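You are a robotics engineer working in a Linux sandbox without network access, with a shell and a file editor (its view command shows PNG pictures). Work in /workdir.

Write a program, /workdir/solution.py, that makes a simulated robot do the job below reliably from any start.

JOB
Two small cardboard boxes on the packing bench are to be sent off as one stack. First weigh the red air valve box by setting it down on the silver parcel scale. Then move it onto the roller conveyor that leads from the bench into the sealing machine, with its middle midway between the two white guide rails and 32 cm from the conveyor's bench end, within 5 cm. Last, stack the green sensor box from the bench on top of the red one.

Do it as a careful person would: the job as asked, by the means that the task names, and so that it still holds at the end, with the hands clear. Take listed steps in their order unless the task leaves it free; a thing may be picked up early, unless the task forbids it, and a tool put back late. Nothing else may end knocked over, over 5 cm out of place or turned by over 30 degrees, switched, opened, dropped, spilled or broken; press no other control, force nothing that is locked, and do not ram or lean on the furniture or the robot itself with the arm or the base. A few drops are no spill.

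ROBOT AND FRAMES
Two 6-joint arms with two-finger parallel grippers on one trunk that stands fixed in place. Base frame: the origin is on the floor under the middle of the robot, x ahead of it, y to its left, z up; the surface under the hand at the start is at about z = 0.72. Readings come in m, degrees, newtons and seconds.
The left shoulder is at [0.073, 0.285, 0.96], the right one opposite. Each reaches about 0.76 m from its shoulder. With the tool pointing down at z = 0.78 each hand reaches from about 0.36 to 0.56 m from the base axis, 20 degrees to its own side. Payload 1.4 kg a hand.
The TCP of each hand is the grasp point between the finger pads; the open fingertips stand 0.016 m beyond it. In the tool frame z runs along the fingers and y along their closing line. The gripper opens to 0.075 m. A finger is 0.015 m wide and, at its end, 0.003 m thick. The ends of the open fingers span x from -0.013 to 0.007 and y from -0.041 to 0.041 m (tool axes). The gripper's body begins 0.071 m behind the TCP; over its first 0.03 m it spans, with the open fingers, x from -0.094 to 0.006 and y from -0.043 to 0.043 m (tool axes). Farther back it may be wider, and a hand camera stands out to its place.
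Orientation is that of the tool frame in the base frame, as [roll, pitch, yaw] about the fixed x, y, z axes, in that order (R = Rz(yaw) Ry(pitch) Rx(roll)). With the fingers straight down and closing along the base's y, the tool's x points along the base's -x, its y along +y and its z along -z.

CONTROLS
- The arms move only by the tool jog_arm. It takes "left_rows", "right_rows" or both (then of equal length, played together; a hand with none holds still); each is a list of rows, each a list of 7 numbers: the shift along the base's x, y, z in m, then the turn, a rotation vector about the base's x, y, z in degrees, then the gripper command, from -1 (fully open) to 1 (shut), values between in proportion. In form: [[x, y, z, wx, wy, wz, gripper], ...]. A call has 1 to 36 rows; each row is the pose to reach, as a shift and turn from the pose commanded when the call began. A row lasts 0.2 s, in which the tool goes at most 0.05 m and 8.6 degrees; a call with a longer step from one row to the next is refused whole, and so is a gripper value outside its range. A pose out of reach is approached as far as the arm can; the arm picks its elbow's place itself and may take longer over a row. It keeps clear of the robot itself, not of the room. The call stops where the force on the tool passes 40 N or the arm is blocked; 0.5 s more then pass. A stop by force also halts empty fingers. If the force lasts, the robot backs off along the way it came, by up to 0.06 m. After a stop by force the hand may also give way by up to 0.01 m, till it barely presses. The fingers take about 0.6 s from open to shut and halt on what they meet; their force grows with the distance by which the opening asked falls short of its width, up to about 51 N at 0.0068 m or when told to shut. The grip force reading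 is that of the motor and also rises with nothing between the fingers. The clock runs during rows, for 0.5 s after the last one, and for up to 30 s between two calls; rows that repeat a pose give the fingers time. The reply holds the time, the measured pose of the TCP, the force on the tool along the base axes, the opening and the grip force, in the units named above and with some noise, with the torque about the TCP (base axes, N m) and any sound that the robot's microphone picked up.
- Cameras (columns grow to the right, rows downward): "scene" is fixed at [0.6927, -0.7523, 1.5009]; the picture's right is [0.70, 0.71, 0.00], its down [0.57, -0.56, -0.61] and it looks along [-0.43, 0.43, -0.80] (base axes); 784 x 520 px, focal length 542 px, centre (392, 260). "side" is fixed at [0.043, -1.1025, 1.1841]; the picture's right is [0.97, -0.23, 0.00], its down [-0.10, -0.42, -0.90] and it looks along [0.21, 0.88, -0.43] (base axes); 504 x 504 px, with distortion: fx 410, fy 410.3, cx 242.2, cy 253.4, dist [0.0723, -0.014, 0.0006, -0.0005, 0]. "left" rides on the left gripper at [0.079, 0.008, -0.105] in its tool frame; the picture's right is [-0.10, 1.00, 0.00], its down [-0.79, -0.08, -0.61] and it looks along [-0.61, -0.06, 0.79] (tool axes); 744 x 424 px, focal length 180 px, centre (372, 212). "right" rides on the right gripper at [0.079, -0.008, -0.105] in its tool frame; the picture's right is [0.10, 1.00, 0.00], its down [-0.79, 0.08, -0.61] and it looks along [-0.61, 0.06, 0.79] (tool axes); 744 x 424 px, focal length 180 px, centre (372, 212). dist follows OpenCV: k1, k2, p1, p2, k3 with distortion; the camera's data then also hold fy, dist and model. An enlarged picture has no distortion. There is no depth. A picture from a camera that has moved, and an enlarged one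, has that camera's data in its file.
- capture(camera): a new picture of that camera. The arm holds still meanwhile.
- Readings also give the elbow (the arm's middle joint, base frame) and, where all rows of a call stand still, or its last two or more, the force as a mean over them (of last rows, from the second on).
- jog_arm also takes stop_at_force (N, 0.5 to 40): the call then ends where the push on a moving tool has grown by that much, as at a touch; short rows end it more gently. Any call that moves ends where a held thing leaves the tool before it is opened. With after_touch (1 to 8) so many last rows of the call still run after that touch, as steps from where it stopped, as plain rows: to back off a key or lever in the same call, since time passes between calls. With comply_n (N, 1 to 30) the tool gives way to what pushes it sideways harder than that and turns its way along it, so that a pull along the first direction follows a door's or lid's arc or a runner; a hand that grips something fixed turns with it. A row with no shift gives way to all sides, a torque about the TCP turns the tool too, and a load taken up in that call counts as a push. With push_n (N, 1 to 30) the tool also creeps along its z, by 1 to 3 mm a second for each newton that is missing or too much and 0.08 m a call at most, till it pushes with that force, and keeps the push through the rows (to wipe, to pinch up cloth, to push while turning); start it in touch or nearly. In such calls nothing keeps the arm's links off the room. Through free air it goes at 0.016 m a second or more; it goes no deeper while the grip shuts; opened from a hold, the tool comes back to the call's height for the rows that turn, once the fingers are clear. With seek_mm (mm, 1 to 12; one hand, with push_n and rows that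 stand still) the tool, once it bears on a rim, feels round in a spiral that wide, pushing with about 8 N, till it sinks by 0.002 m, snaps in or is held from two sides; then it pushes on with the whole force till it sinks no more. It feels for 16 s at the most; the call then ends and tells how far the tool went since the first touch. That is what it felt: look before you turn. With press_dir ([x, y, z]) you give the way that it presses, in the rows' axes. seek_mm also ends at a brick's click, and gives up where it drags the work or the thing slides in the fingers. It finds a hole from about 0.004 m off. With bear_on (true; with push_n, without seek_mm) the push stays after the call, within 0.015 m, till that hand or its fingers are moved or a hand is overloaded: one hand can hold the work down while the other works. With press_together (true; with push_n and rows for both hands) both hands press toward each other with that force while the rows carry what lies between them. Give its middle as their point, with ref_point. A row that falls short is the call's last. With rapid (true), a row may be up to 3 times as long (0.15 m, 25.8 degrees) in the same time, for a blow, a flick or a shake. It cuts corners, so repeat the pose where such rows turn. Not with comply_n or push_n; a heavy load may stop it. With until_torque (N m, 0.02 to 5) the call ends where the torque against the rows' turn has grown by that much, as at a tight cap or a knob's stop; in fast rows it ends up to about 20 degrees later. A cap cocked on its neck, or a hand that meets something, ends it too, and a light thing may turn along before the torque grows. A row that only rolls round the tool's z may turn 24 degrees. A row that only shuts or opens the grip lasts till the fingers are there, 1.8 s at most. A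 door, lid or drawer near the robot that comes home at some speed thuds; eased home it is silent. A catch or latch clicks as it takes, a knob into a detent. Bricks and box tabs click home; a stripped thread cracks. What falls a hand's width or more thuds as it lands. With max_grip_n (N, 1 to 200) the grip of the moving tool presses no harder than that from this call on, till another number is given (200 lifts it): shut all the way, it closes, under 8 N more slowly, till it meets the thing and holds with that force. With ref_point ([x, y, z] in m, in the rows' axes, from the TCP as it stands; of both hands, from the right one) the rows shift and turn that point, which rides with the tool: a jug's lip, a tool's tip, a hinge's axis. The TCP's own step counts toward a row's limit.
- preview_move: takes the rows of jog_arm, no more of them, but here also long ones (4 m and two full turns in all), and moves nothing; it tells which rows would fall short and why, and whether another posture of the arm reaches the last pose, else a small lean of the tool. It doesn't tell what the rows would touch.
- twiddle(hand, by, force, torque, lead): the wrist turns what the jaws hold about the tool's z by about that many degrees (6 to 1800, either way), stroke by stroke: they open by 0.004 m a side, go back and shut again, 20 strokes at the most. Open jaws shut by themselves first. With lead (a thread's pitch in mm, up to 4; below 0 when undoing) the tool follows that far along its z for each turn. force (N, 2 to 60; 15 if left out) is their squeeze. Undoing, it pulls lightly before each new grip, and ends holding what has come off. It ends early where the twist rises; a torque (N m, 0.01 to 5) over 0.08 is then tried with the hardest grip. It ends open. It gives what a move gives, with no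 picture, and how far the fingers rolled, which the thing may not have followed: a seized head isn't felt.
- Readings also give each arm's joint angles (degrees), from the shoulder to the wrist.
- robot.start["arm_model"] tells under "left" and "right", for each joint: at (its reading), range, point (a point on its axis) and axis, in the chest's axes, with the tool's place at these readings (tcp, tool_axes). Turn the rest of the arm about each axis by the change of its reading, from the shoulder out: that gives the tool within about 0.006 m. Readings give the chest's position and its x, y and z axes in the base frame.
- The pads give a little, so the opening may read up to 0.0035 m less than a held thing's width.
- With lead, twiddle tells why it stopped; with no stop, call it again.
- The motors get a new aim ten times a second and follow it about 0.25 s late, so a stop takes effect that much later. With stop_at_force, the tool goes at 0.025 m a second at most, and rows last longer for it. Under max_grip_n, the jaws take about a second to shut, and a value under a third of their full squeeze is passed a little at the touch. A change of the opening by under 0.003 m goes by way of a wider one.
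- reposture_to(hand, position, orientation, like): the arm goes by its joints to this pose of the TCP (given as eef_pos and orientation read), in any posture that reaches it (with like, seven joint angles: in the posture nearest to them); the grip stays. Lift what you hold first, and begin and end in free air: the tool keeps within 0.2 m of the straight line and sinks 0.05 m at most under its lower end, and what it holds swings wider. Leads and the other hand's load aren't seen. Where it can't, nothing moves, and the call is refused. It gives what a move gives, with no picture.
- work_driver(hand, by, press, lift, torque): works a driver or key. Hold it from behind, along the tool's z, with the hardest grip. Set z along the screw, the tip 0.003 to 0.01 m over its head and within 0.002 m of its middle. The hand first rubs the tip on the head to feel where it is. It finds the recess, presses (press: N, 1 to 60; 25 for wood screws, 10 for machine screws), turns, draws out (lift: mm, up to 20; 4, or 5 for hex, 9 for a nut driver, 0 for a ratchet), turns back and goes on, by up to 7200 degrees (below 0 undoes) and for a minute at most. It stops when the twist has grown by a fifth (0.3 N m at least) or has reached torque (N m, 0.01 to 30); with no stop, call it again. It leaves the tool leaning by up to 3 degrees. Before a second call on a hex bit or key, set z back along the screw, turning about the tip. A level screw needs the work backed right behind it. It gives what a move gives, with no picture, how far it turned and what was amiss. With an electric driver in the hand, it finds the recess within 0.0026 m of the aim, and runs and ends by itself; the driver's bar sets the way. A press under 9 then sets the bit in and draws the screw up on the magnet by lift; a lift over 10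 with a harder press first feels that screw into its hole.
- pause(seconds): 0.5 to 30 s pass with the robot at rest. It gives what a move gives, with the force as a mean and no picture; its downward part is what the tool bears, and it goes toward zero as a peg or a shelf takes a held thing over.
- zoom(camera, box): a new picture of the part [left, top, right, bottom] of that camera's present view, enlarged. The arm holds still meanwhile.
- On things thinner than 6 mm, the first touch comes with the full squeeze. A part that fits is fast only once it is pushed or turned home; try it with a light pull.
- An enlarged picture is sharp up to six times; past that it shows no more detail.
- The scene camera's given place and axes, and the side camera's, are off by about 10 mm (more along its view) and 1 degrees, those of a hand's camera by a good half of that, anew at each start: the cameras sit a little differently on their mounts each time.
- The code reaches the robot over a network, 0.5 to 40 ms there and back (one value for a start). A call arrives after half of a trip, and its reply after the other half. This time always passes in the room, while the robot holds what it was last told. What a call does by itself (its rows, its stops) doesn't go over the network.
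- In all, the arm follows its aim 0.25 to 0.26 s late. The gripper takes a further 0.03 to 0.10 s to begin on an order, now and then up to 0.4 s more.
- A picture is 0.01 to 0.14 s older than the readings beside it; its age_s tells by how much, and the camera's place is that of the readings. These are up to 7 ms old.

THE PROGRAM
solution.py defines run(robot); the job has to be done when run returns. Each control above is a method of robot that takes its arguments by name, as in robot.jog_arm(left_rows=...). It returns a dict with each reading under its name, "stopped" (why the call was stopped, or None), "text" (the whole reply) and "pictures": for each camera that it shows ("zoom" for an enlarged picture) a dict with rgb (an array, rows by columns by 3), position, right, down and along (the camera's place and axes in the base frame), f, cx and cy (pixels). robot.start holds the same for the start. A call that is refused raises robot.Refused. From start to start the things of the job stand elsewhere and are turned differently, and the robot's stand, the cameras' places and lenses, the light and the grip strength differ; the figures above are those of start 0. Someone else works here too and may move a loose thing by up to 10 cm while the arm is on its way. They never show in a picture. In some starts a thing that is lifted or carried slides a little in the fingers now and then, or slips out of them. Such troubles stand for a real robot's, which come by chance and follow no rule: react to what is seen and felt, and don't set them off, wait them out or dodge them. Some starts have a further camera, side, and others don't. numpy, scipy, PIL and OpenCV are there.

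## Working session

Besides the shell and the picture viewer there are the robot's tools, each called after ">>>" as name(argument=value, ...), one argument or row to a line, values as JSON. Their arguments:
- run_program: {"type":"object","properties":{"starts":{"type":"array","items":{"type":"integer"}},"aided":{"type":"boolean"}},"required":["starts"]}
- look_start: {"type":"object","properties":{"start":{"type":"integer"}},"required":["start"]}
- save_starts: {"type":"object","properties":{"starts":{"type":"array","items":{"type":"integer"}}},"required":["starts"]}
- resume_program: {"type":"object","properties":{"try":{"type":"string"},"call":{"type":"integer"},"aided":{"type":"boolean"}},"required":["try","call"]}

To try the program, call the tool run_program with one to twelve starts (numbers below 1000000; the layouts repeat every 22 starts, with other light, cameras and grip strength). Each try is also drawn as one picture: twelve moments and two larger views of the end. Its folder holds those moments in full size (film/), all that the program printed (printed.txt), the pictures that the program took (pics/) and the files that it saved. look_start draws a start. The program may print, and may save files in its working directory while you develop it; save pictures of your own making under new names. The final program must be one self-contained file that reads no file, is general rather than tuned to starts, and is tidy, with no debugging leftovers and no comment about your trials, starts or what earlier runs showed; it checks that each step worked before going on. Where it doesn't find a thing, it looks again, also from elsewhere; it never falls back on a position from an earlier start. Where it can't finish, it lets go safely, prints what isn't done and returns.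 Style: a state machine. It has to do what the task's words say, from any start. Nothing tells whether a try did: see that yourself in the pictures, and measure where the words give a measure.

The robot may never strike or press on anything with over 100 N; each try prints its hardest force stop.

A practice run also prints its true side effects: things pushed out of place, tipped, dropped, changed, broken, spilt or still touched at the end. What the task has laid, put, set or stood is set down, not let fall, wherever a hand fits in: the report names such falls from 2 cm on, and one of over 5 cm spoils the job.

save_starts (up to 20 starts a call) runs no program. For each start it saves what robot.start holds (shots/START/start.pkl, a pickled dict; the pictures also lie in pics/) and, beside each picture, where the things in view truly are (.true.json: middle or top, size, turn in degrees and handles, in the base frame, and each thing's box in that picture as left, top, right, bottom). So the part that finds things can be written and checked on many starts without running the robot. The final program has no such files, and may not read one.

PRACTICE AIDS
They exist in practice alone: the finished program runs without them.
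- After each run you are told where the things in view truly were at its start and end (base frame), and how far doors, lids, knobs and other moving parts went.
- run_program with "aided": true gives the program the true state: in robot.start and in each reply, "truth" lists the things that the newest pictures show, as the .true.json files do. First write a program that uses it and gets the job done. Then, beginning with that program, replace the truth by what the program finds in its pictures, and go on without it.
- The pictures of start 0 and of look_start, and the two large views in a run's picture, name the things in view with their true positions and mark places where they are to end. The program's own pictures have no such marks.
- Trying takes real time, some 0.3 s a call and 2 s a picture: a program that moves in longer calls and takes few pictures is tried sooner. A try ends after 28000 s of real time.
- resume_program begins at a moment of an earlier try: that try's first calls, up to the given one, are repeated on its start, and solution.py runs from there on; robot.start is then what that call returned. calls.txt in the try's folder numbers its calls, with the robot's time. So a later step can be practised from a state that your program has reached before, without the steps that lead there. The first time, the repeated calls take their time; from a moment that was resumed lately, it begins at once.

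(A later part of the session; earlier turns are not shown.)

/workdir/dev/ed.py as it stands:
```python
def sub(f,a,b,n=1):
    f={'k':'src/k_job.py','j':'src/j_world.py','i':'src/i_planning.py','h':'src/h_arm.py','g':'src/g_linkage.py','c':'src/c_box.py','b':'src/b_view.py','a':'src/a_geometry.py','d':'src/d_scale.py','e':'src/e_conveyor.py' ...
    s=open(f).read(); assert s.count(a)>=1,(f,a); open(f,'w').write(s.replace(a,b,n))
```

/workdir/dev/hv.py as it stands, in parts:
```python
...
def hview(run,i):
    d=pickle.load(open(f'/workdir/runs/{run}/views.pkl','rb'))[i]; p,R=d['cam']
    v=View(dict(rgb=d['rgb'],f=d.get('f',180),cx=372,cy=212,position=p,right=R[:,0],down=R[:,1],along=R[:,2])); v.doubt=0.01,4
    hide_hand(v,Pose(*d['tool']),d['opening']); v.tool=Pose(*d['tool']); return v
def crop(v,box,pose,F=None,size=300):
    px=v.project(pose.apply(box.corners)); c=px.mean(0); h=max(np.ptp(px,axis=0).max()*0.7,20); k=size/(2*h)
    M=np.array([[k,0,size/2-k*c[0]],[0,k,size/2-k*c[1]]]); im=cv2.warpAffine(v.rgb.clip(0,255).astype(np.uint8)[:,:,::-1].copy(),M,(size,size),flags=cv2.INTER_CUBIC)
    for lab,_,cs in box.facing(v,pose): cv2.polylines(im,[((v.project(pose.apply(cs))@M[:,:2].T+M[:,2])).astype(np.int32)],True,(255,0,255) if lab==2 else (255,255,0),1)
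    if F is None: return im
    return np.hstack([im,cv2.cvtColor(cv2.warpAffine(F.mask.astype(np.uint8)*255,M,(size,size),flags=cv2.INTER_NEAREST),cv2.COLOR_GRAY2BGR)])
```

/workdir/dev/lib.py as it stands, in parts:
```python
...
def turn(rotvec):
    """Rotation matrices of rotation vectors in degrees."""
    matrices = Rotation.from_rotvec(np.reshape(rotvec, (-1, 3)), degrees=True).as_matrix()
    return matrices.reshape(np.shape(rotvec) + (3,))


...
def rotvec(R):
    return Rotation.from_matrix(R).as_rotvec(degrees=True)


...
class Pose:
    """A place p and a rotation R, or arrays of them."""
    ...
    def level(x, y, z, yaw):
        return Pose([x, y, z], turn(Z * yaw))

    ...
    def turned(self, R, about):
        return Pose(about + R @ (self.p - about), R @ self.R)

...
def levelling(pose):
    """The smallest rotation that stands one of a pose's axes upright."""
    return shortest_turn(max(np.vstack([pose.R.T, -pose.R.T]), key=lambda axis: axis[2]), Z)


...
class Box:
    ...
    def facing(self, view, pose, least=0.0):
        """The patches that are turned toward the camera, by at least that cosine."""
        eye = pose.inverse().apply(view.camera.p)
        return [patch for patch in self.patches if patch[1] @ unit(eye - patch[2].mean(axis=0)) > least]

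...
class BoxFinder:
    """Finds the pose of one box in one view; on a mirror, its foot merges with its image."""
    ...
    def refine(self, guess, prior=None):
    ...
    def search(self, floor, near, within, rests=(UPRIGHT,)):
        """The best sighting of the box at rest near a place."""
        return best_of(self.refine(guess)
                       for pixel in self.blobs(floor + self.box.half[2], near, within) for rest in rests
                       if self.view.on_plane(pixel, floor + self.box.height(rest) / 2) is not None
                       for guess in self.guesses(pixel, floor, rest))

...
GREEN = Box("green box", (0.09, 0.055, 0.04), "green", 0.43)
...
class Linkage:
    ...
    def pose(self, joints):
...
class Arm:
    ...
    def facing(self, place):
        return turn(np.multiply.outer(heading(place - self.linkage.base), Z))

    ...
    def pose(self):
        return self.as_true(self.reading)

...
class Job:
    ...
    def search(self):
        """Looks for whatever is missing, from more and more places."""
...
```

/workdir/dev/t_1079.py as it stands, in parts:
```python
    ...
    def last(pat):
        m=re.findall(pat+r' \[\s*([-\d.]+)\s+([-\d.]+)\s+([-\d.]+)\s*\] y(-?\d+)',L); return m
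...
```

View /workdir/runs/040_start4/film.png

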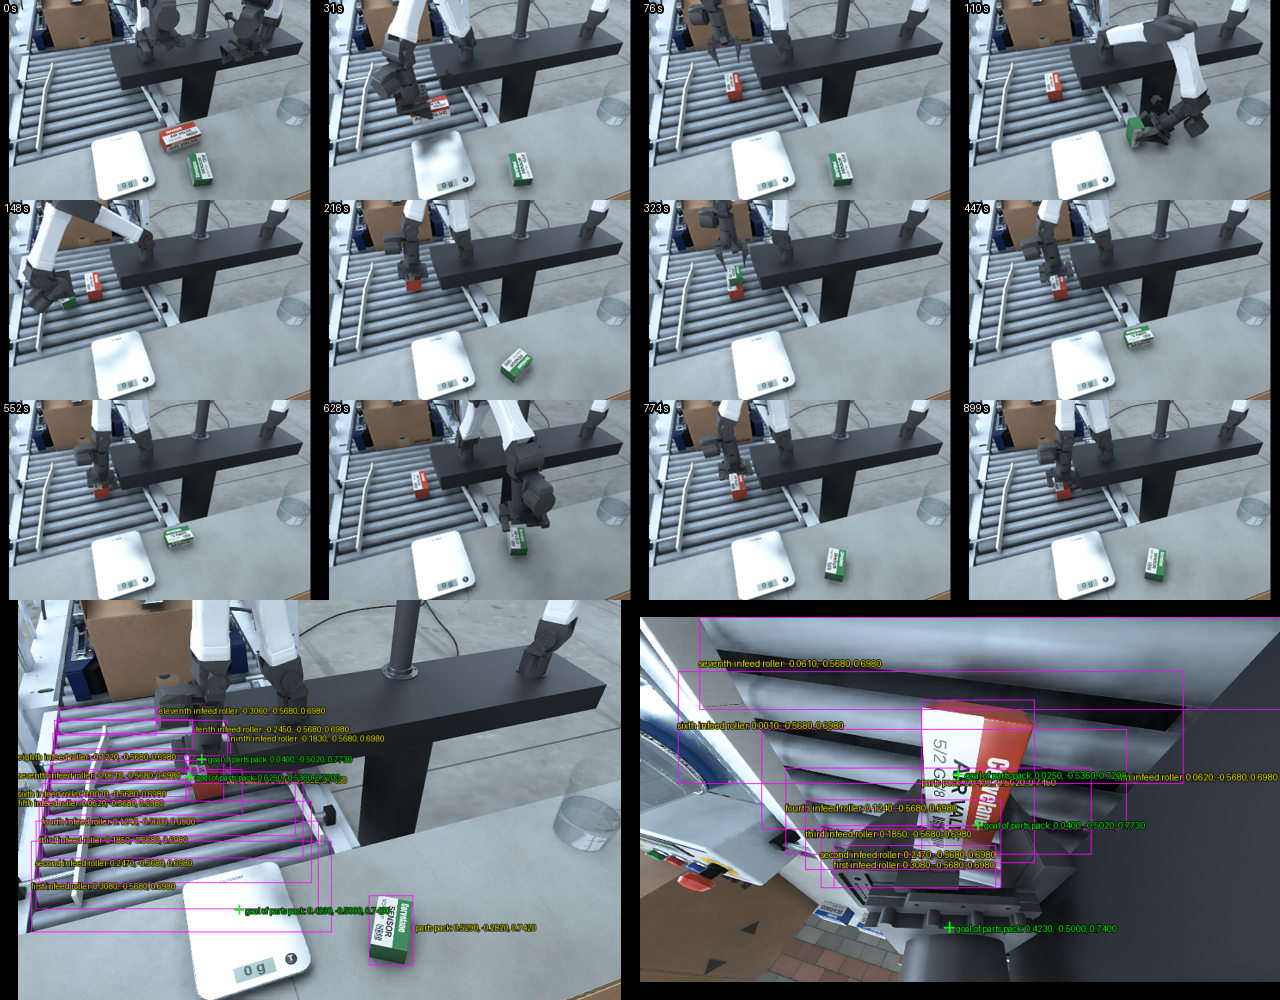

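```bash
cd /workdir && grep -v "look [0-9]\|^choose\|target\|held" runs/040_start4/debug.txt | awk '/sight|->|confirm/ || /stopped/' | sed 's/  */ /g; s/\[ /[/g; s/ \]/]/g' | cut -c1-140 | sed -n '44,175p'
```

```text
search -> choose red b [11.5 -547.3 745.] y1 l0 err[-21.5 -11.3 0.] 1.5 tl0 green [416.2 -309.8 767.] y65 l90u[-1. -0. 0.] err[5.2 0.2 0.] -
 sight True green [411.8 -314.5 767.] y-49 l90u[1. -0. 0.] err[0.8 -4.5 0.] 43.0 tl90 q [16.5 91.8] tilt [-1.3 1.9 0.] sag -0.0
approach -> choose 
 sight True green [411.6 -315.4 767.] y106 l90u[1. 0. -0.] err[0.6 -5.4 0.] 18.3 tl90 q [93. 93.] tilt [-1.1 1.9 0.] sag 0.2
approach -> align hold [5. 0. 6.] [-0. -0. 60.]
 sight True green [411.1 -315.3 767.] y7 l90u[1. -0. -0.] err[0.1 -5.3 0.] -81.0 tl90 q [88.8 88.8] tilt [-1. 1.7 0.] sag -0.0
 sight True green [410.8 -315.2 767.] y120 l90u[1. 0. -0.] err[-0.2 -5.2 0.] 32.4 tl90 q [91.9 92.7] tilt [-1. 1.8 0.] sag 0.1
 sight True green [410.2 -313.6 767.] y110 l90u[1. 0. -0.] err[-0.8 -3.6 0.] 22.4 tl90 q [71.4 72.1] tilt [-0.6 1.9 0.] sag 0.6
align -> grasp 
 sight True green [409.7 -314.1 767.] y-82 l90u[1. -0. 0.] err[-1.3 -4.1 -0.] 9.7 tl90 q [77.1 77.1] tilt [-2.7 1.6 0.] sag 1.2
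grasp -> carry 
recover -> look_again 
look_again -> choose red b [11.5 -547.3 745.] y1 l0 err[-21.5 -11.3 0.] 1.5 tl0 green [48.5 -666.7 740.] y22 l0 err[-23.5 -11.7 0.] 4.1 tl0 
 sight True green [57.6 -667. 740.] y20 l0 err[-14.4 -12. 0.] 2.1 tl0 q [83.3 96.2] tilt [0.9 6.1 0.] sag 8.5
approach -> align hold [13.5 -0. 5.] [-0. 0. 0.]
 sight True green [58.2 -666.2 740.] y20 l0 err[-13.8 -11.2 0.] 1.8 tl0 q [96.8 96.8] tilt [0.4 8.6 0.] sag 11.0
 sight True green [58.7 -665.7 740.] y20 l0 err[-13.3 -10.7 0.] 2.0 tl0 q [93.5 93.5] tilt [-0.4 10.6 0.] sag 11.0
 sight True green [58.2 -666.8 740.] y20 l0 err[-13.8 -11.8 0.] 1.9 tl0 q [90.4 90.4] tilt [-0.8 11.6 0.] sag 10.9
align -> grasp 
 sight True green [58.6 -671. 738.2] y20 l6 err[-13.4 -16. -1.8] 1.9 tl0 q [87.2 96.6] tilt [-0.8 11.6 0.] sag 10.9
grasp -> carry 
 sight True red b [9. -541.2 762.6] y-1 l8 err[-24. -5.2 17.6] 0.2 tl0 q [92.4 92.4] tilt [-0.8 11.6 0.] sag 10.9
 sight True red b [8.3 -538.2 762.2] y-0 l7 err[-24.7 -2.2 17.2] 0.7 tl0 q [89. 89.] tilt [-0.8 11.6 0.] sag 10.9
carry -> set_down 
set_down -> check_placing 
 sight True green [518.3 -285.7 732.4] y-61 l6 err[-14.7 -5.7 -9.6] 1.9 tl0 q [85. 87.8] tilt [-0.8 11.6 0.] sag 10.9
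check_placing -> choose 
 sight True red b [12.7 -534.6 746.3] y1 l8 err[-20.3 1.4 1.3] 2.1 tl0 q [98.3 98.3] tilt [-0.8 11.6 0.] sag 10.9
approach -> align hold [-0. -0. 0.] [-0. 0. 0.]
 sight True red b [14.5 -542.3 742.3] y1 l9 err[-18.5 -6.3 -2.7] 2.1 tl0 q [98.9 98.9] tilt [-0.8 11.6 0.] sag 10.9
 sight True red b [15.2 -544.6 741.6] y1 l9 err[-17.8 -8.6 -3.4] 2.1 tl0 q [99.1 99.1] tilt [-0.8 11.6 0.] sag 10.9
 sight True red b [15.4 -545.9 742.4] y1 l9 err[-17.6 -9.9 -2.6] 2.1 tl0 q [99. 99.] tilt [-0.8 11.6 0.] sag 10.9
align -> grasp 
 sight True red b [16.8 -552.4 740.] y1 l9 err[-16.2 -16.4 -5.] 2.4 tl0 q [97.3 97.3] tilt [-0.8 11.6 0.] sag 10.9
grasp -> carry 
carry -> set_down 
 confirm True 0.42 conve [7. -540.7 720.] y0 l0 err[-18. -4.7 0.] 0.4 tl0
set_down -> check_placing 
 sight True red b [11.9 -533. 746.4] y0 l7 err[-19.1 -4. 1.4] 2.4 tl0 q [98.2 98.2] tilt [-0.8 11.6 0.] sag 10.9
check_placing -> choose 
check_delivery -> choose 
 sight True green [515.7 -283.2 731.8] y-61 l9 err[-17.3 -3.2 -10.2] 1.9 tl0 q [98.9 98.9] tilt [-0.8 11.6 0.] sag 10.9
approach -> align hold [0. -0. 20.] [-0. 0. 0.]
 sight True green [521.3 -281.9 731.] y-61 l11 err[-11.7 -1.9 -11.] 1.6 tl0 q [97.2 97.2] tilt [-0.8 11.6 0.] sag 10.9
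 sight True green [519.1 -282.7 731.] y-61 l12 err[-13.9 -2.7 -11.] 1.7 tl0 q [98.6 98.6] tilt [-0.8 11.6 0.] sag 10.9
 sight True green [522.3 -281.8 730.5] y-62 l13 err[-10.7 -1.8 -11.5] 1.5 tl0 q [95. 95.] tilt [-0.8 11.6 0.] sag 10.9
align -> grasp 
 sight True green [531.1 -280.7 728.2] y-61 l12 err[-1.9 -0.7 -13.8] 1.8 tl0 q [79.6 84.8] tilt [-0.8 11.6 0.] sag 10.9
recover -> look_again 
look_again -> choose red b [11.9 -533. 746.4] y0 l7 err[-19.1 -4. 1.4] 2.4 tl0 green [495. -286.9 727.7] y-62 l8 err[-21. -2.9 -14.3] 2.0 tl
 sight True green [498.9 -289.9 730.9] y-62 l5 err[-17.1 -5.9 -11.1] 2.0 tl0 q [92.9 95.2] tilt [-0.8 11.6 0.] sag 10.9
approach -> align hold [0. -0. 23.6] [0. 5. -0.]
 sight True green [482.1 -260.4 731.5] y-62 l7 err[-3.9 -18.4 -10.5] 2.0 tl0 q [28.3 79.5] tilt [-0.8 11.6 0.] sag 10.9
align -> back_off 
 sight True green [447.2 -237. 735.3] y-63 l12 err[-28.8 -9. -6.7] 2.4 tl0 q [3.7 93.] tilt [-0.8 11.6 0.] sag 10.9
back_off -> choose 
 sight True green [460.5 -231.5 727.3] y-62 l8 err[-15.5 -3.5 -14.7] 2.9 tl0 q [60.4 89.] tilt [-0.8 11.6 0.] sag 10.9
approach -> align hold [-0. 0. 12.] [-0. 10. 0.]
 sight True green [465.6 -229.9 728.9] y-63 l10 err[-10.4 -1.9 -13.1] 2.2 tl0 q [68. 78.1] tilt [-0.8 11.6 0.] sag 10.9
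 sight True green [467.6 -229.2 728.4] y-63 l13 err[-8.4 -1.2 -13.6] 2.3 tl0 q [62.1 62.7] tilt [-0.8 11.6 0.] sag 10.9
 sight True green [468.1 -229.3 730.] y-63 l14 err[-7.9 -1.3 -12.] 2.3 tl0 q [90.7 90.7] tilt [-0.8 11.6 0.] sag 10.9
align -> grasp 
 sight True green [475.1 -226.1 728.4] y-62 l12 err[-0.9 1.9 -13.6] 2.6 tl0 q [89.9 89.9] tilt [-0.8 11.6 0.] sag 10.9
grasp -> carry 
 sight True red b [7.9 -533.6 759.2] y0 l7 err[-23.1 -4.6 14.2] 2.2 tl0 q [90.4 90.9] tilt [-0.8 11.6 0.] sag 10.9
carry -> set_down 
 confirm True 0.99 red b [10.9 -529.2 745.9] y1 l8 err[-20.1 -0.2 0.9] 2.8 tl0
set_down -> check_placing 
 sight True green [3.3 -520. 790.9] y-0 l0 err[-20.7 0. 0.9] 0.8 tl0 q [76.5 76.5] tilt [-2.9 12.4 0.] sag 10.8
check_placing -> choose 
 sight True green [3. -519.5 790.9] y0 l0 err[-21. 0.5 0.9] 1.1 tl0 q [75.1 77.3] tilt [-3.2 12.4 0.] sag 9.8
 sight True red b [5.5 -520.1 747.5] y1 l10 err[-25.5 8.9 2.5] 2.8 tl0 q [34.4 96.7] tilt [-3.2 12.4 0.] sag 9.8
finish -> finish red b [5.5 -520.1 747.5] y1 l10 err[-25.5 8.9 2.5] 2.8 tl0 green [3. -519.5 790.9] y0 l0 err[-21. 0.5 0.9] 1.1 tl0 scale [4
 sight True green [-0.8 -517.1 792.5] y2 l0 err[-24.8 2.9 2.5] 3.0 tl0 q [78.8 78.8] tilt [-2.1 13.1 0.] sag -2.4
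 sight True red b [4. -513.2 751.1] y0 l11 err[-27. 15.8 6.1] 2.4 tl0 q [62.1 62.5] tilt [-2.1 13.1 0.] sag -2.4
finish -> choose red b [4. -513.2 751.1] y0 l11 err[-27. 15.8 6.1] 2.4 tl0 green [-0.8 -517.1 792.5] y2 l0 err[-24.8 2.9 2.5] 3.0 tl0 scale 
 sight True green [-3.2 -512. 797.2] y1 l9 err[-27.2 8. 7.2] 2.4 tl0 q [87.7 96.3] tilt [-2.1 13.1 0.] sag -2.4
approach -> align hold [0. 0. 5.] [180. 0. 0.]
 sight True green [-2.4 -517.4 795.4] y2 l9 err[-26.4 2.6 5.4] 2.7 tl0 q [91.6 91.6] tilt [-2.1 13.1 0.] sag -2.4
 sight True green [-2.2 -519.8 794.7] y2 l9 err[-26.2 0.2 4.7] 2.8 tl0 q [88.8 88.8] tilt [-2.1 13.1 0.] sag -2.4
 sight True green [-2.2 -521.1 795.3] y2 l9 err[-26.2 -1.1 5.3] 2.8 tl0 q [88.7 88.7] tilt [-2.1 13.1 0.] sag -2.4
align -> grasp 
 sight True green [-1.6 -529.9 793.3] y2 l9 err[-25.6 -9.9 3.3] 2.7 tl0 q [89.6 89.6] tilt [-2.1 13.1 0.] sag -2.4
grasp -> carry 
carry -> set_down 
set_down -> check_placing 
 sight True green [393.9 -298.8 742.] y91 l0 err[-18.1 -5.8 0.] 3.1 tl0 q [81.5 89.] tilt [0.7 13.8 0.] sag -0.9
check_placing -> choose 
 sight True red b [14.5 -527.4 753.9] y1 l10 err[-16.5 1.6 8.9] 2.6 tl0 q [98.4 98.4] tilt [0.7 13.8 0.] sag -0.9
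approach -> align hold [-0. 0. 0.8] [-0. 0. -10.]
 sight True red b [14.1 -533.4 753.4] y1 l10 err[-16.9 -4.4 8.4] 2.8 tl0 q [98.3 98.3] tilt [0.7 13.8 0.] sag -0.9
 sight True red b [13.6 -535.4 753.6] y1 l10 err[-17.4 -6.4 8.6] 2.8 tl0 q [98.8 98.8] tilt [0.7 13.8 0.] sag -0.9
 sight True red b [13.3 -537.5 753.1] y1 l10 err[-17.7 -8.5 8.1] 2.7 tl0 q [98.4 98.4] tilt [0.7 13.8 0.] sag -0.9
align -> grasp 
 sight True red b [13.4 -545.9 751.5] y1 l10 err[-17.6 -16.9 6.5] 2.8 tl0 q [95.5 95.5] tilt [0.7 13.8 0.] sag -0.9
grasp -> carry 
carry -> set_down 
 confirm True 0.38 conve [11.1 -540.7 720.] y0 l0 err[-13.9 -4.7 0.] 0.4 tl0
 #288 jog r 5 p [17.7 -539.3 755.7] F [-0.2 1.2 5.2] o 60.7 33.1 stopped in row 5 (right hand): the force on the tool changed by as much as 
 #289 jog r 4 p [18.1 -533.3 753.8] F [0.3 0.3 4.2] o 60.7 27.0 stopped in row 4 (right hand): the force on the tool changed by as much as w
 #290 jog r 4 p [17.8 -526. 747.3] F [0.2 -1.1 -2.9] o 60.7 26.8 stopped in row 4 (right hand): the force on the tool changed by as much as 
set_down -> check_placing 
 sight True red b [16.7 -512.2 758.5] y-0 l9 err[-18.3 -1.2 13.5] 1.7 tl0 q [98.7 98.7] tilt [0.7 13.8 0.] sag -0.9
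check_placing -> choose 
 sight True red b [20.1 -509.3 757.7] y0 l10 err[-14.9 1.7 12.7] 2.3 tl0 q [98.8 98.8] tilt [0.7 13.8 0.] sag -0.9
approach -> align hold [-0. -0. 0.] [-0. 0. 0.]
 sight True red b [20.6 -514.7 753.4] y0 l11 err[-14.4 -3.7 8.4] 2.3 tl0 q [98.3 98.3] tilt [0.7 13.8 0.] sag -0.9
 sight True red b [20.2 -517.7 752.9] y0 l11 err[-14.8 -6.7 7.9] 2.2 tl0 q [98.3 98.3] tilt [0.7 13.8 0.] sag -0.9
 sight True red b [18.5 -519.6 753.9] y-0 l11 err[-16.5 -8.6 8.9] 1.9 tl0 q [98.7 98.7] tilt [0.7 13.8 0.] sag -0.9
align -> grasp 
 sight True red b [17.4 -527.4 750.8] y0 l11 err[-17.6 -16.4 5.8] 2.0 tl0 q [96.9 96.9] tilt [0.7 13.8 0.] sag -0.9
grasp -> carry 
carry -> set_down 
 confirm True 0.29 conve [11.1 -540.7 720.] y0 l0 err[-13.9 -4.7 0.] 0.4 tl0
 #314 jog r 6 p [16.8 -539.1 755.] F [2. -0.7 2.] o 60.7 30.9 stopped in row 6 (right hand): the force on the tool changed by as much as was
 #315 jog r 4 p [16.7 -533.9 752.6] F [-0.2 -0.6 0.1] o 60.7 30.3 stopped in row 4 (right hand): the force on the tool changed by as much as
 #316 jog r 4 p [17.1 -530.4 751.1] F [1. -0.4 3.] o 60.7 31.4 stopped in row 4 (right hand): the force on the tool changed by as much as wa
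 #317 jog r 4 p [17.5 -525.9 748.8] F [1.2 0. -0.5] o 60.7 30.8 stopped in row 4 (right hand): the force on the tool changed by as much as w
set_down -> check_placing 
 sight True red b [17.6 -512.3 759.] y-0 l8 err[-15.4 -2.3 14.] 1.7 tl0 q [97.6 97.6] tilt [0.7 13.8 0.] sag -0.9
check_placing -> choose 
 sight True red b [18.8 -508. 757.2] y0 l10 err[-14.2 2. 12.2] 2.1 tl0 q [96.9 96.9] tilt [0.7 13.8 0.] sag -0.9
approach -> align hold [-0. -0. 0.] [-0. 0. 0.]
 sight True red b [18.5 -514.6 753.8] y0 l11 err[-14.5 -4.6 8.8] 2.4 tl0 q [98.3 98.3] tilt [0.7 13.8 0.] sag -0.9
 sight True red b [17. -517.3 753.8] y0 l11 err[-16. -7.3 8.8] 2.4 tl0 q [98.9 98.9] tilt [0.7 13.8 0.] sag -0.9
 sight True red b [17.2 -518.7 754.2] y1 l11 err[-15.8 -8.7 9.2] 2.6 tl0 q [99. 99.] tilt [0.7 13.8 0.] sag -0.9
align -> grasp 
 sight True red b [16.7 -526.3 751.] y0 l11 err[-16.3 -16.3 6.] 2.5 tl0 q [97.6 97.6] tilt [0.7 13.8 0.] sag -0.9
grasp -> carry 
carry -> set_down 
 confirm True 0.23 conve [11.1 -540.7 720.] y0 l0 err[-13.9 -4.7 0.] 0.4 tl0
 #342 jog r 6 p [16.9 -538.1 755.9] F [1.9 -0.6 1.7] o 60.7 28.1 stopped in row 6 (right hand): the force on the tool changed by as much as 
```

```bash
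cd /workdir && cat > dev/t_s2.py <<'E'
import glob,re,numpy as np
np.set_printoptions(precision=1,suppress=True,linewidth=200)
num=lambda s:np.array([float(x) for x in re.findall(r'-?\d+\.?\d*',s)])
rows=[];rej=[];steps=[]
for d in sorted(glob.glob('runs/0[2-9]*_start*/debug.txt')):
    run=d.split('/')[1]
    if int(run[:3])<21: continue
    T=[]; hand='r'; last={}
    for l in open(d):
        m=re.search(r'look \d+ (\w)',l)
        if m: hand=m[1]
        m=re.match(r'\s+sight True (\w+).* l(\d+)(u\[.*?\])?.* q (\[.*?\])? ?tilt \[(.*?)\]',l)
        if m:
            t=num(m[5])[:2]; lean=int(m[2]); lean=min(lean%90,90-lean%90); tl=re.search(r'tl(\d+)',l)
            T.append((t,m[1],lean,int(tl[1]) if tl else None,num(m[4])[1] if m[4] else 0))
            if hand in last and lean==0: steps.append((m[1],np.linalg.norm(t-last[hand])))
            last[hand]=t
    if T:
        A=np.array([t[0] for t in T]); rows.append((run,np.linalg.norm(A,axis=1).max(),np.median(A,0),np.linalg.norm(A-np.median(A,0),axis=1).max(),[(t[1][0],t[2],t[3],round(t[4])) for t in T if t[2]>0]))
print(len(rows),'max tilt pct',np.percentile([r[1] for r in rows],[10,50,90,97,100]),'median norm',np.percentile([np.linalg.norm(r[2]) for r in rows],[10,50,90,97,100]),'spread',np.percentile([r[3] for r in rows],[10,50,90,97,100]))
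for k in('red','green','scale'): print(k,np.percentile([s[1] for s in steps if s[0]==k],[50,90,99]))
for r in sorted(rows,key=lambda r:-r[1])[:14]: print(r[0],round(r[1],1),r[2],round(r[3],1))
for r in rows:
    if r[4]: print(r[0],len(r[4]),' '.join(f'{a}{b}'+(f'/{c}' if c is not None else '')+f'q{q}' for a,b,c,q in r[4][:12]))
E
python dev/t_s2.py
```

```text
93 max tilt pct [ 4.1  5.8  8.7  9.9 13.8] median norm [ 1.4  2.6  4.7  6.3 13.8] spread [ 2.7  4.4  7.   8.4 13.6]
red [0.7 2.6 4.1]
green [0.9 3.  4.1]
scale [1.2 3.4 3.8]
040_start4 13.8 [ 0.7 13.8] 13.6
022_start1042 11.2 [1.4 6.6] 7.1
021_start1011 10.5 [0.1 5.7] 5.0
026_start21 9.7 [0.1 6.1] 4.1
025_start11 9.3 [-1.3  4.3] 4.9
026_start11 9.2 [-1.2  7.4] 8.2
025_start4 9.0 [1.6 3.8] 5.0
028_start1086 8.8 [0.4 4.8] 4.1
039_start1058 8.8 [ 1.6 -2.8] 5.9
025_start1 8.7 [0.3 1.2] 7.5
023_start11 8.6 [-2.   2.6] 5.3
038_start1082 8.4 [3.5 0.8] 6.4
033_start1045 8.3 [-0.5  2.2] 6.1
029_start1079 8.2 [1. 3.] 6.0
021_start1011 1 g5q71
021_start1012 1 g11q68
022_start1038 2 g6q100 g5q100
022_start1039 4 r5q99 g5q93 g6q92 r5q97
022_start1047 2 g5q94 g5q100
022_start1048 2 g5q81 r7q95
023_start11 9 g7/0q85 g6/0q86 g5/0q83 g5/0q75 g7/0q89 g5/0q85 g7/0q70 g7/0q86 g5/0q84
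023_start18 6 r5/92q88 r6/180q64 r10/180q54 r9/180q67 r12/180q57 r12/180q55
023_start4 1 r5/0q97
023_start7 1 g7/0q67
025_start11 8 r11/13q93 r11/13q94 r11/13q84 g6/90q72 g5/90q78 g5/90q57 g6/90q60 g7/90q68
025_start4 4 g9/0q91 g8/0q100 g8/0q96 g5/0q99
025_start7 6 g5/90q85 g7/90q56 g7/90q58 g3/90q88 g6/90q87 g6/89q73
026_start0 1 g5/0q68
026_start10 1 g11/176q99
026_start11 53 g9/90q71 g7/90q79 g1/90q94 g5/90q74 g10/90q72 g6/90q72 g1/90q90 g1/90q89 g7/90q86 g6/90q80 g3/90q90 g2/90q88
026_start3 1 g39/0q83
027_start1050 3 r13q64 r12q61 r5q93
027_start1054 3 r7q100 r8q85 r10q83
027_start1061 4 r5q99 g5q96 g5q94 r5q96
027_start1065 1 g13q71
027_start1068 15 r6q94 r6q90 r7q93 r8q97 r7q98 g5q96 g5q92 g6q79 g6q64 g5q77 g5q79 g5q77
027_start1071 2 g7q65 g7q90
028_start1091 3 r9q57 r9q58 r7q57
034_start1105 1 r5/0q98
036_start1112 2 r5/0q100 r5/0q99
038_start1082 5 g5q100 g6q100 g6q97 g6q98 g5q84
038_start1112 3 g5q98 g6q97 g5q93
039_start1082 6 g5q100 g6q100 g6q99 g6q98 g6q98 g5q84
039_start1105 1 r5q96
040_start0 7 g7/0q90 g8/0q94 g8/0q90 g6/0q81 g7/0q89 g7/0q90 g7/0q88
040_start10 3 r5/0q99 g5/0q96 g8/0q97
040_start11 6 r6/90q89 r40/90q70 r40/90q70 r9/90q86 g5/0q85 g7/0q86
040_start4 142 g6/0q97 r8/0q92 r7/0q89 g6/0q88 r8/0q98 r9/0q99 r9/0q99 r9/0q99 r9/0q97 r7/0q98 g9/0q99 g11/0q97
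```

```bash
cd /workdir && cat dev/hv.py | head -40; grep -n "sight True green \[ *5[78]\.[0-9] *-6" -B1 runs/040_start4/debug.txt | grep look
```

```text
import sys,pickle; sys.path.insert(0,'dev')
from lib import *
np.set_printoptions(precision=3,suppress=True,linewidth=200)
def hview(run,i):
    d=pickle.load(open(f'/workdir/runs/{run}/views.pkl','rb'))[i]; p,R=d['cam']
    v=View(dict(rgb=d['rgb'],f=d.get('f',180),cx=372,cy=212,position=p,right=R[:,0],down=R[:,1],along=R[:,2])); v.doubt=0.01,4
    hide_hand(v,Pose(*d['tool']),d['opening']); v.tool=Pose(*d['tool']); return v
def crop(v,box,pose,F=None,size=300):
    px=v.project(pose.apply(box.corners)); c=px.mean(0); h=max(np.ptp(px,axis=0).max()*0.7,20); k=size/(2*h)
    M=np.array([[k,0,size/2-k*c[0]],[0,k,size/2-k*c[1]]]); im=cv2.warpAffine(v.rgb.clip(0,255).astype(np.uint8)[:,:,::-1].copy(),M,(size,size),flags=cv2.INTER_CUBIC)
    for lab,_,cs in box.facing(v,pose): cv2.polylines(im,[((v.project(pose.apply(cs))@M[:,:2].T+M[:,2])).astype(np.int32)],True,(255,0,255) if lab==2 else (255,255,0),1)
    if F is None: return im
    return np.hstack([im,cv2.cvtColor(cv2.warpAffine(F.mask.astype(np.uint8)*255,M,(size,size),flags=cv2.INTER_NEAREST),cv2.COLOR_GRAY2BGR)])
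213-    #120 look 35 r fq0.95
219-    #124 look 36 r fq0.95
222-    #126 look 37 r fq0.95
225-    #128 look 38 r fq0.95
229-    #130 look 39 r fq0.95
```

```bash
cd /workdir && cat > dev/t_s3.py <<'E'
from hv import *
np.set_printoptions(precision=1)
ims=[]
for i in (35,36,38,39):
    v=hview('040_start4',i); F=BoxFinder(GREEN,v); s=F.refine(Pose.level(0.058,-0.667,0.74,20)); row=[]
    for a in (-12,-8,-4,0,4):
        g=s.pose.turned(turn(X*a),s.pose.p); t=F.refine(g); 
        for _ in range(3): t=F.refine(t.pose)
        print(i,a,rotvec(levelling(t.pose).T),t.pose.p*1000,round(t.quality,2))
    ims.append(crop(v,GREEN,s.pose,None,400))
cv2.imwrite('dev/s1.png',np.vstack([np.hstack(ims),cv2.resize(hview('040_start4',38).rgb.clip(0,255).astype(np.uint8)[:,:,::-1],(1600,912))[200:800]]))
E
python dev/t_s3.py
```

```text
35 -12 [-10.3  -1.7   0. ] [  55.3 -674.5  747.2] 0.85
35 -8 [-9.9 -1.5  0. ] [  55.3 -674.5  747.4] 0.82
35 -4 [-7.6 -0.4  0. ] [  55.1 -673.9  747.1] 0.9
35 0 [-6.3  0.2  0. ] [  55.  -673.5  746.5] 0.96
35 4 [-6.   0.4  0. ] [  55.  -673.4  746.4] 0.96
36 -12 [-8.8 -3.3  0. ] [  59.3 -671.3  745. ] 0.86
36 -8 [-8.6 -3.2  0. ] [  59.2 -671.3  745.1] 0.86
36 -4 [-8.3 -3.1  0. ] [  59.2 -671.1  744.9] 0.87
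36 0 [-7.7 -2.8  0. ] [  59.2 -671.   744.9] 0.87
36 4 [-6.7 -2.4  0. ] [  59.1 -670.7  744.4] 0.89
38 -12 [-4.4 -1.8  0. ] [  58.7 -668.8  740.9] 0.85
38 -8 [-4.  -1.6  0. ] [  58.7 -668.6  740.7] 0.87
38 -4 [-3.6 -1.4  0. ] [  58.7 -668.5  740.5] 0.87
38 0 [-3.3 -1.3  0. ] [  58.7 -668.4  740.4] 0.88
38 4 [-2.8 -1.1  0. ] [  58.7 -668.2  740.3] 0.88
39 -12 [3.4 1.5 0. ] [  58.7 -671.5  738.3] 0.9
39 -8 [3.6 1.6 0. ] [  58.7 -671.5  738.3] 0.9
39 -4 [3.7 1.7 0. ] [  58.7 -671.4  738.3] 0.92
39 0 [3.9 1.7 0. ] [  58.7 -671.4  738.2] 0.93
39 4 [4.2 1.8 0. ] [  58.7 -671.3  738.2] 0.92
```

View /workdir/dev/s1.png

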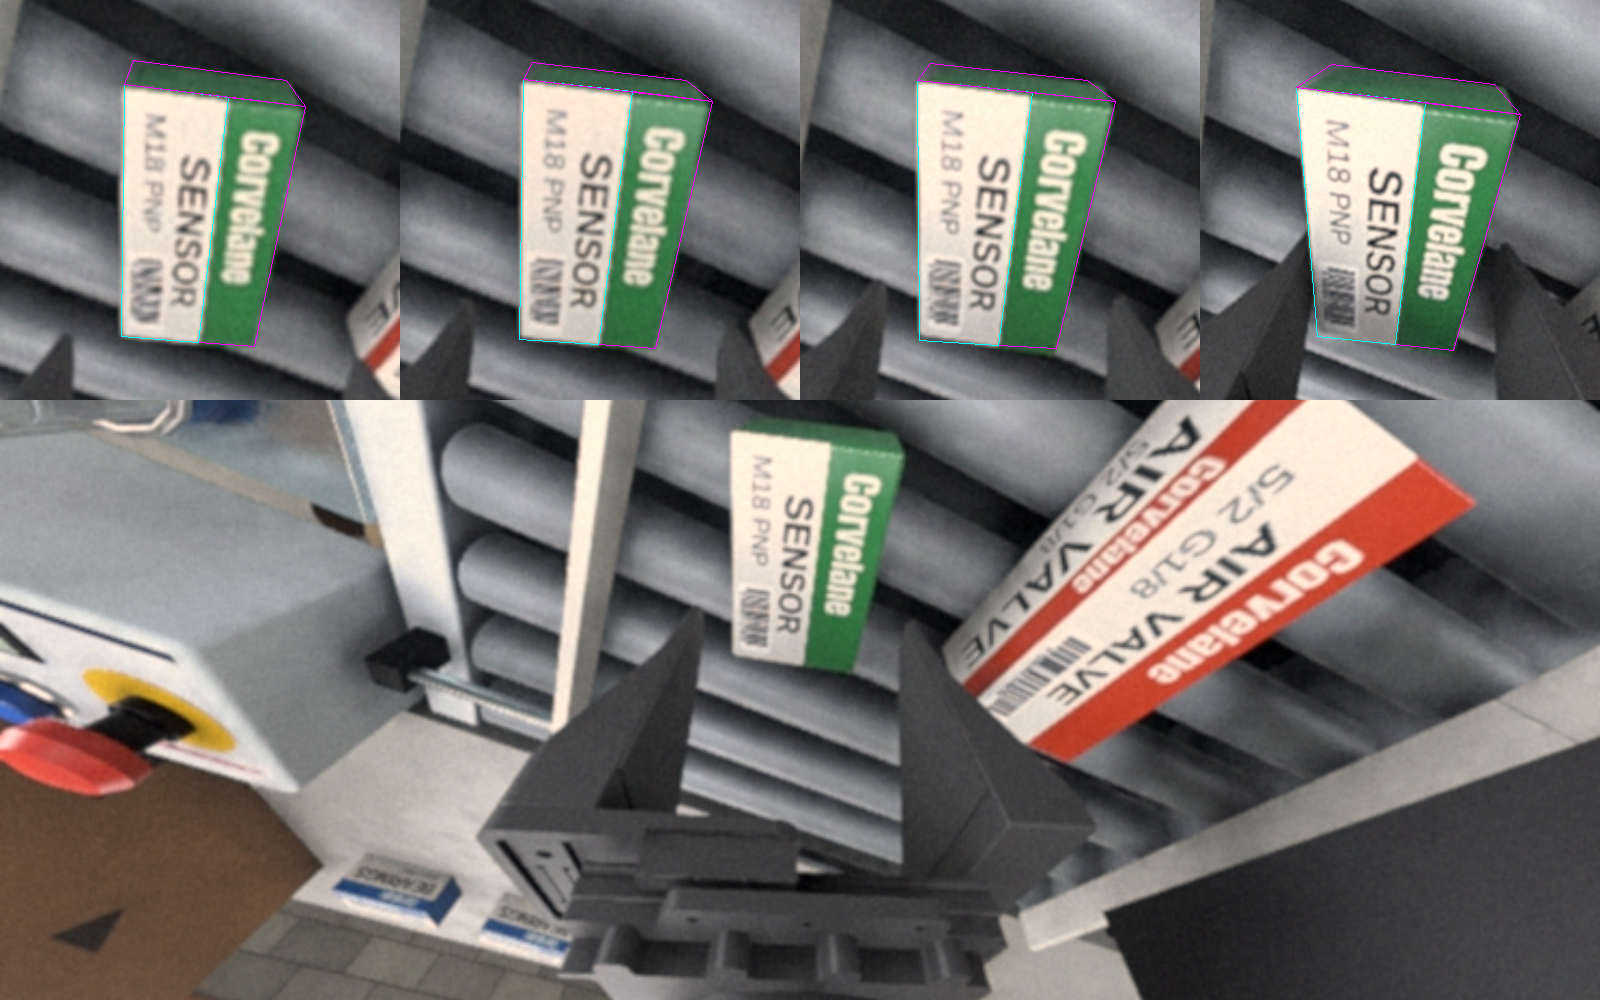

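```bash
cd /workdir && cat > /tmp/e3.py <<'E'
import sys; sys.path.insert(0,'dev')
from ed import sub
sub('h','''        if np.linalg.norm(rotvec(correction)) > (4.5 if self.knows_tilt else 9):
            return seen
        self.tilt, self.knows_tilt = self.tilt + self.facing(pivot).T @ rotvec(correction), True
        seen = seen.turned(correction, pivot)
''','''        tilt = self.tilt + self.facing(pivot).T @ rotvec(correction)
        if np.linalg.norm(tilt) > MOST_TILT:    # the thing itself leans
            return seen
        self.tilt, seen = tilt, seen.turned(correction, pivot)
''')
sub('h','abs(self.sag + excess) < 0.022','abs(self.sag + excess) < MOST_SAG')
sub('h','self.tilt, self.knows_tilt, self.sag = np.zeros(3), False, 0.0','self.tilt, self.sag = np.zeros(3), 0.0')
sub('g','DOWN = np.diag','MOST_TILT, MOST_SAG = 9, 0.022                  # how far a hand may hang off its readings\nDOWN = np.diag')
E
python /tmp/e3.py; grep -n knows_tilt src/* dev/debug.py; grep -v "look [0-9]\|^choose\|target\|held\|^align\|^grasp\|^carry\|^set_down" runs/040_start11/debug.txt | awk '/sight|->|SAB/ || /stopped/' | sed 's/  */ /g; s/\[ /[/g; s/ \]/]/g; s/sight True//' | cut -c1-125 | sed -n '16,135p' | awk '{k=$1 $2 substr($3,1,3)} !(/tilt/ && k==p) {print} {p=k}'
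```

```text
  red b [427.9 -509.6 765.] y75 l0 err[1.9 -5.6 0.] 0.9 tl0 q [99.5 99.5] tilt [-1.1 1.9 0.] sag 1.5
SABOTAGE ('red', 'conv', 'conv', [-0.2, 0.05, 70.0])
recover -> look_again 
look_again -> choose red b [201.9 -500.9 750.] y38 l90u[-0. 1. 0.] err[-6.1 -13.9 0.] 1.2 tl90 green [535.2 -271.3 742.] y36 
  red b [206.7 -500.2 750.] y38 l90u[0. 1. -0.] err[-1.3 -13.2 0.] 1.3 tl90 q [26.2 98.6] tilt [0.4 3.8 0.] sag 2.5
approach -> draw_nearer drag 10.2 [15.8 25.5 0.] [-46.2 -66.4 27.3] [38.2 35. 180.]
  red b [195.6 -504.6 750.] y38 l90u[-0. 1. 0.] err[-12.4 -17.6 0.] 0.8 tl90 q [77.4 79.8] tilt [0.4 1.8 0.] sag 2.9
  red b [212.5 -481.9 750.] y38 l90u[-0. 1. 0.] err[-4.5 -8.9 0.] 1.2 tl90 q [61.9 61.9] tilt [0.1 1.5 0.] sag 5.2
draw_nearer -> choose 
  red b [216.5 -484.1 750.] y39 l90u[-0. 1. 0.] err[-1.5 -12.1 0.] 1.7 tl90 q [98.4 98.4] tilt [0.2 4.1 0.] sag 2.0
approach -> draw_nearer drag 10.2 [-28.4 -9.8 0.] [75. 30.3 27.3] [-141. 35. -180.]
  red b [221.7 -472.9 747.1] y38 l96u[0. 1. -0.1] err[3.7 -0.9 -2.9] 1.3 tl90 q [89. 89.] tilt [0.2 4.1 0.] sag 2.0
  red b [187.4 -445.2 747.] y-143 l40 err[-15.6 32.8 -3.] 0.7 tl90 q [15.2 70.3] tilt [-0.6 2.1 0.] sag 2.9
  red b [200.5 -491.4 750.] y38 l90u[-0. 1. 0.] err[-2.5 -13.4 0.] 2.1 tl90 q [12.1 97.6] tilt [-0.2 3.6 0.] sag 1.3
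draw_nearer -> choose 
  red b [199.8 -492.5 750.] y37 l90u[-0. 1. 0.] err[-3.2 -14.5 0.] 1.5 tl90 q [98.1 98.1] tilt [0.4 3.9 0.] sag 2.2
approach -> draw_nearer drag 10.2 [15.9 25.5 0.] [-46.4 -66.3 27.3] [38.1 35. 180.]
  red b [190.9 -495.9 750.] y37 l90u[0. 1. -0.] err[-12.1 -17.9 0.] 1.1 tl90 q [75.9 77.] tilt [0.6 1.4 0.] sag 2.0
  red b [187.7 -497.3 750.] y37 l90u[0. 1. -0.] err[-15.3 -19.3 0.] 1.2 tl90 q [82.7 82.7] tilt [-0.1 -0. 0.] sag 1.8
  red b [210.7 -473.4 750.] y38 l90u[-0. 1. 0.] err[-3.3 -11.4 0.] 0.9 tl90 q [58.9 97.1] tilt [1. 4.1 0.] sag 3.2
draw_nearer -> choose 
  red b [212.2 -473.4 750.] y39 l90u[0. 1. -0.] err[-1.8 -11.4 0.] 1.5 tl90 q [94.4 94.4] tilt [0.4 4. 0.] sag 2.1
approach -> draw_nearer drag 10.2 [-28.6 -9.2 0.] [75.6 28.8 27.3] [-142.1 35. 180.]
  red b [215.3 -472.2 750.] y38 l90u[-0. 1. -0.] err[1.3 -10.2 0.] 1.4 tl90 q [83.6 84.7] tilt [0.3 3.5 0.] sag 3.5
  red b [208.3 -428.6 750.] y37 l90u[0. 1. -0.] err[8.3 38.4 0.] 0.6 tl90 q [30.5 72.2] tilt [-0.5 2.2 0.] sag -14.7
  red b [197. -480.8 750.] y39 l90u[0. 1. 0.] err[-2. -13.8 0.] 2.6 tl90 q [11.2 91.3] tilt [-1.2 3.6 0.] sag 1.5
draw_nearer -> choose 
  red b [194.4 -482.2 750.] y38 l90u[0. 1. 0.] err[-4.6 -15.2 0.] 1.9 tl90 q [90.2 90.2] tilt [-0.7 3.6 0.] sag 1.9
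approach -> draw_nearer drag 10.2 [15.6 25.6 0.] [-45.7 -66.8 27.3] [38.6 35. 180.]
  red b [185.1 -487. 750.] y37 l90u[0. 1. -0.] err[-13.9 -20. 0.] 1.3 tl90 q [83.3 83.3] tilt [-0.2 0.6 0.] sag 1.5
  red b [201.7 -462.4 750.] y39 l90u[0. 1. -0.] err[-7.3 -10.4 0.] 0.7 tl90 q [58.9 64.7] tilt [-0.1 1. 0.] sag 4.1
draw_nearer -> choose 
  red b [206.7 -464.3 750.] y39 l90u[-0. 1. 0.] err[-2.3 -13.3 0.] 1.5 tl90 q [85.6 85.6] tilt [-0.4 3.9 0.] sag 1.1
approach -> draw_nearer drag 10.2 [-28.3 -10.1 0.] [74.7 31.1 27.3] [-140.4 35. 180.]
  red b [213.1 -459.8 750.] y39 l90u[-0. 1. -0.] err[4.1 -8.8 0.] 0.9 tl90 q [50.6 82.3] tilt [-0.2 2. 0.] sag 1.6
  red b [195.6 -409. 746.8] y-142 l40u[0. -0.6 0.8] err[0.6 49. -3.2] 0.5 tl90 q [10.5 69.9] tilt [-0.7 2. 0.] sag 1.7
draw_nearer -> choose 
  red b [189. -475. 750.] y39 l90u[-0. 1. -0.] err[-6. -17. 0.] 2.0 tl90 q [74.4 76.6] tilt [-1.6 3.5 0.] sag 1.5
approach -> draw_nearer drag 10.3 [-28.3 -9.9 0.] [77.5 33. 29.1] [-140.7 20. 180.]
  red b [197.8 -467.7 750.] y39 l90u[0. 1. 0.] err[2.8 -9.7 0.] 1.9 tl90 q [86.7 91.8] tilt [-0.3 2.7 0.] sag 1.5
  red b [177.3 -469.4 745.1] y37 l99u[0. 1. -0.1] err[-5.7 -5.4 -4.9] 0.8 tl90 q [48.3 85.5] tilt [-0.4 2.7 0.] sag 1.3
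draw_nearer -> choose 
  red b [175.6 -480. 750.] y38 l90u[-0. 1. 0.] err[-7.4 -16. 0.] 1.8 tl90 q [73.9 73.9] tilt [-1.4 4.1 0.] sag 2.0
approach -> draw_nearer drag 10.3 [16. 25.4 0.] [-49.4 -68.3 29.1] [37.8 20. 180.]
  red b [167.4 -485.4 750.] y37 l90u[0. 1. 0.] err[-15.6 -21.4 0.] 1.3 tl90 q [96.5 96.5] tilt [-0.1 0.8 0.] sag 1.3
  red b [189.9 -462.4 750.] y39 l90u[0. 1. 0.] err[1.9 -5.4 0.] 1.0 tl90 q [73.5 76.2] tilt [0.3 0.6 0.] sag 3.1
draw_nearer -> choose 
  red b [180.3 -476.1 750.] y40 l90u[-0. 1. -0.] err[-7.7 -19.1 0.] 2.0 tl90 q [69.8 69.8] tilt [-2.6 3.8 0.] sag 1.2
approach -> draw_nearer drag 10.7 [23. 19.3 0.] [-65.8 -55.4 30.] [-139.9 0. 0.]
  red b [172.9 -477.7 750.] y39 l90u[-0. 1. -0.] err[-15.1 -20.7 -0.] 1.0 tl90 q [99.1 99.1] tilt [1.2 1.7 0.] sag 2.0
  red b [180.4 -470.4 750.] y41 l90u[0. 1. 0.] err[-13.6 -17.4 0.] 1.6 tl90 q [97.9 97.9] tilt [1. 0.9 0.] sag 2.5
  red b [193. -466.4 750.] y41 l90u[0. 1. 0.] err[-2. -14.4 0.] 1.6 tl90 q [76.9 77.] tilt [0. 2.8 0.] sag 1.1
draw_nearer -> choose 
  red b [191. -466.9 750.] y42 l90u[0. 1. 0.] err[-4. -14.9 0.] 2.6 tl90 q [72.6 72.7] tilt [-1.4 3.4 0.] sag 0.7
approach -> draw_nearer drag 10.7 [22.8 19.5 0.] [-65.3 -56. 30.] [-139.4 0. 0.]
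  red b [181. -472. 750.] y41 l90u[-0. 1. -0.] err[-14. -20. 0.] 1.7 tl90 q [99.1 99.1] tilt [0.7 1.9 0.] sag 1.2
  red b [195.3 -462.9 750.] y41 l90u[0. 1. 0.] err[-3.7 -15.9 0.] 2.3 tl90 q [74.9 74.9] tilt [-1. 3. 0.] sag 1.0
draw_nearer -> choose 
  red b [195.1 -463. 750.] y41 l90u[0. 1. 0.] err[-3.9 -16. 0.] 2.2 tl90 q [75. 75.1] tilt [-1.4 3.4 0.] sag 1.1
approach -> draw_nearer drag 10.7 [-22.5 -19.8 0.] [64.6 56.8 30.] [41.3 0. 0.]
  red b [203.6 -453.6 750.] y41 l90u[-0. 1. -0.] err[4.6 -6.6 0.] 1.7 tl90 q [99.3 99.3] tilt [-1.5 1.4 0.] sag -2.2
  red b [197.3 -457. 750.] y39 l90u[0. 1. -0.] err[2.3 -5. 0.] 1.4 tl90 q [93.2 93.2] tilt [-2.1 0. 0.] sag -1.5
  red b [186.6 -469. 750.] y41 l90u[-0. 1. -0.] err[-6.4 -17. 0.] 1.9 tl90 q [79.3 79.5] tilt [-2.2 3.1 0.] sag 1.1
draw_nearer -> choose 
  red b [187.8 -470.6 750.] y41 l90u[-0. 1. 0.] err[-5.2 -18.6 0.] 2.1 tl90 q [71.4 71.4] tilt [-1.8 3.2 0.] sag 0.7
approach -> draw_nearer drag 10.7 [22.7 19.6 0.] [-65. -56.3 30.] [-139.1 0. 0.]
  red b [178.7 -472.1 750.] y41 l90u[-0. 1. -0.] err[-14.3 -20.1 0.] 1.5 tl90 q [99.3 99.3] tilt [0.8 2. 0.] sag 1.3
  red b [184.1 -466.6 750.] y41 l90u[0. 1. -0.] err[-13.9 -18.6 0.] 1.3 tl90 q [93.9 93.9] tilt [1.2 0.4 0.] sag 3.0
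  red b [195.1 -460.3 750.] y41 l90u[0. 1. 0.] err[-4.9 -14.3 0.] 1.8 tl90 q [76.6 76.9] tilt [-0.7 3.5 0.] sag 0.5
draw_nearer -> choose 
  red b [197.1 -452.2 750.] y40 l90u[0. 1. 0.] err[-2.9 -6.2 0.] 1.2 tl90 q [95.7 95.7] tilt [-2. 4.5 0.] sag -0.6
approach -> align hold [19.5 4. 0.] [-0. -85. 10.]
  red b [196.1 -453.1 750.] y40 l90u[0. 1. -0.] err[-3.9 -7.1 0.] 0.8 tl90 q [97.7 97.7] tilt [-2.7 4.2 0.] sag -1.3
recover -> look_again 
look_again -> choose red b [438.9 -238.5 731.3] y84 l23 err[7.9 -3.5 -20.7] 0.1 tl90 green [535.2 -271.3 742.] y36 l0 err[-6.
  red b [432.7 -227.3 752.] y85 l90u[-0. 1. -0.] err[1.7 7.7 0.] 1.5 tl90 q [47.5 97.] tilt [-1.6 1.6 0.] sag 1.2
approach -> choose 
  red b [429.4 -231.4 752.] y85 l90u[0. 1. 0.] err[-1.6 3.6 0.] 0.9 tl90 q [96.6 96.6] tilt [-2.9 2.1 0.] sag -3.6
approach -> align hold [-0. 4. -0.] [0. -90. 0.]
  red b [430.1 -230.1 752.] y85 l90u[0. 1. -0.] err[-0.9 4.9 0.] 0.8 tl90 q [100. 100.] tilt [-1.4 3.1 0.] sag -2.1
  red b [429.5 -227.6 752.] y85 l90u[-0. 1. -0.] err[-1.5 7.4 0.] 1.1 tl90 q [100. 100.] tilt [-1.2 3. 0.] sag -3.6
  red b [411.4 -174.7 747.] y-121 l0 err[-10.6 7.3 0.] 2.4 tl0 q [33.6 87.9] tilt [-1.1 3.7 0.] sag -7.5
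check_placing -> choose 
  red b [421.9 -175.7 747.] y-122 l0 err[-0.1 6.3 0.] 1.0 tl0 q [99.8 99.8] tilt [-1.3 3.8 0.] sag -0.6
approach -> align hold [0. 0. 0.] [180. 0. 0.]
  red b [421. -175.5 747.] y-122 l0 err[-1. 6.5 0.] 1.1 tl0 q [99.5 99.5] tilt [-0.8 3.8 0.] sag -0.9
  red b [419.8 -174.8 747.] y-122 l0 err[-2.2 7.2 0.] 1.2 tl0 q [99.7 99.7] tilt [-0.5 4. 0.] sag -2.7
  red b [420.8 -174.3 747.] y-122 l0 err[-1.2 7.7 0.] 1.2 tl0 q [99.5 99.5] tilt [-0.7 3.9 0.] sag -1.3
recover -> look_again 
look_again -> search none green [535.2 -271.3 742.] y36 l0 err[-6.8 -9.3 0.] 0.7 tl0 scale [426.2 -507.8 740.] y1 l0 err[0.2 
search -> choose red b [426.4 -159.8 747.] y-126 l0 err[-1.6 22.2 0.] 0.3 tl0 green [535.2 -271.3 742.] y36 l0 err[-6.8 -9.3 
  red b [426.9 -172.1 747.] y-125 l0 err[-2.1 14.9 0.] 2.0 tl0 q [99.7 99.7] tilt [-0.1 3.9 0.] sag -1.1
approach -> align hold [0. 0. 0.] [180. 0. 0.]
  red b [437.4 -241.9 747.] y-126 l0 err[0.4 7.1 0.] 1.1 tl0 q [0. 97.1] tilt [0.9 4.8 0.] sag -5.6
```

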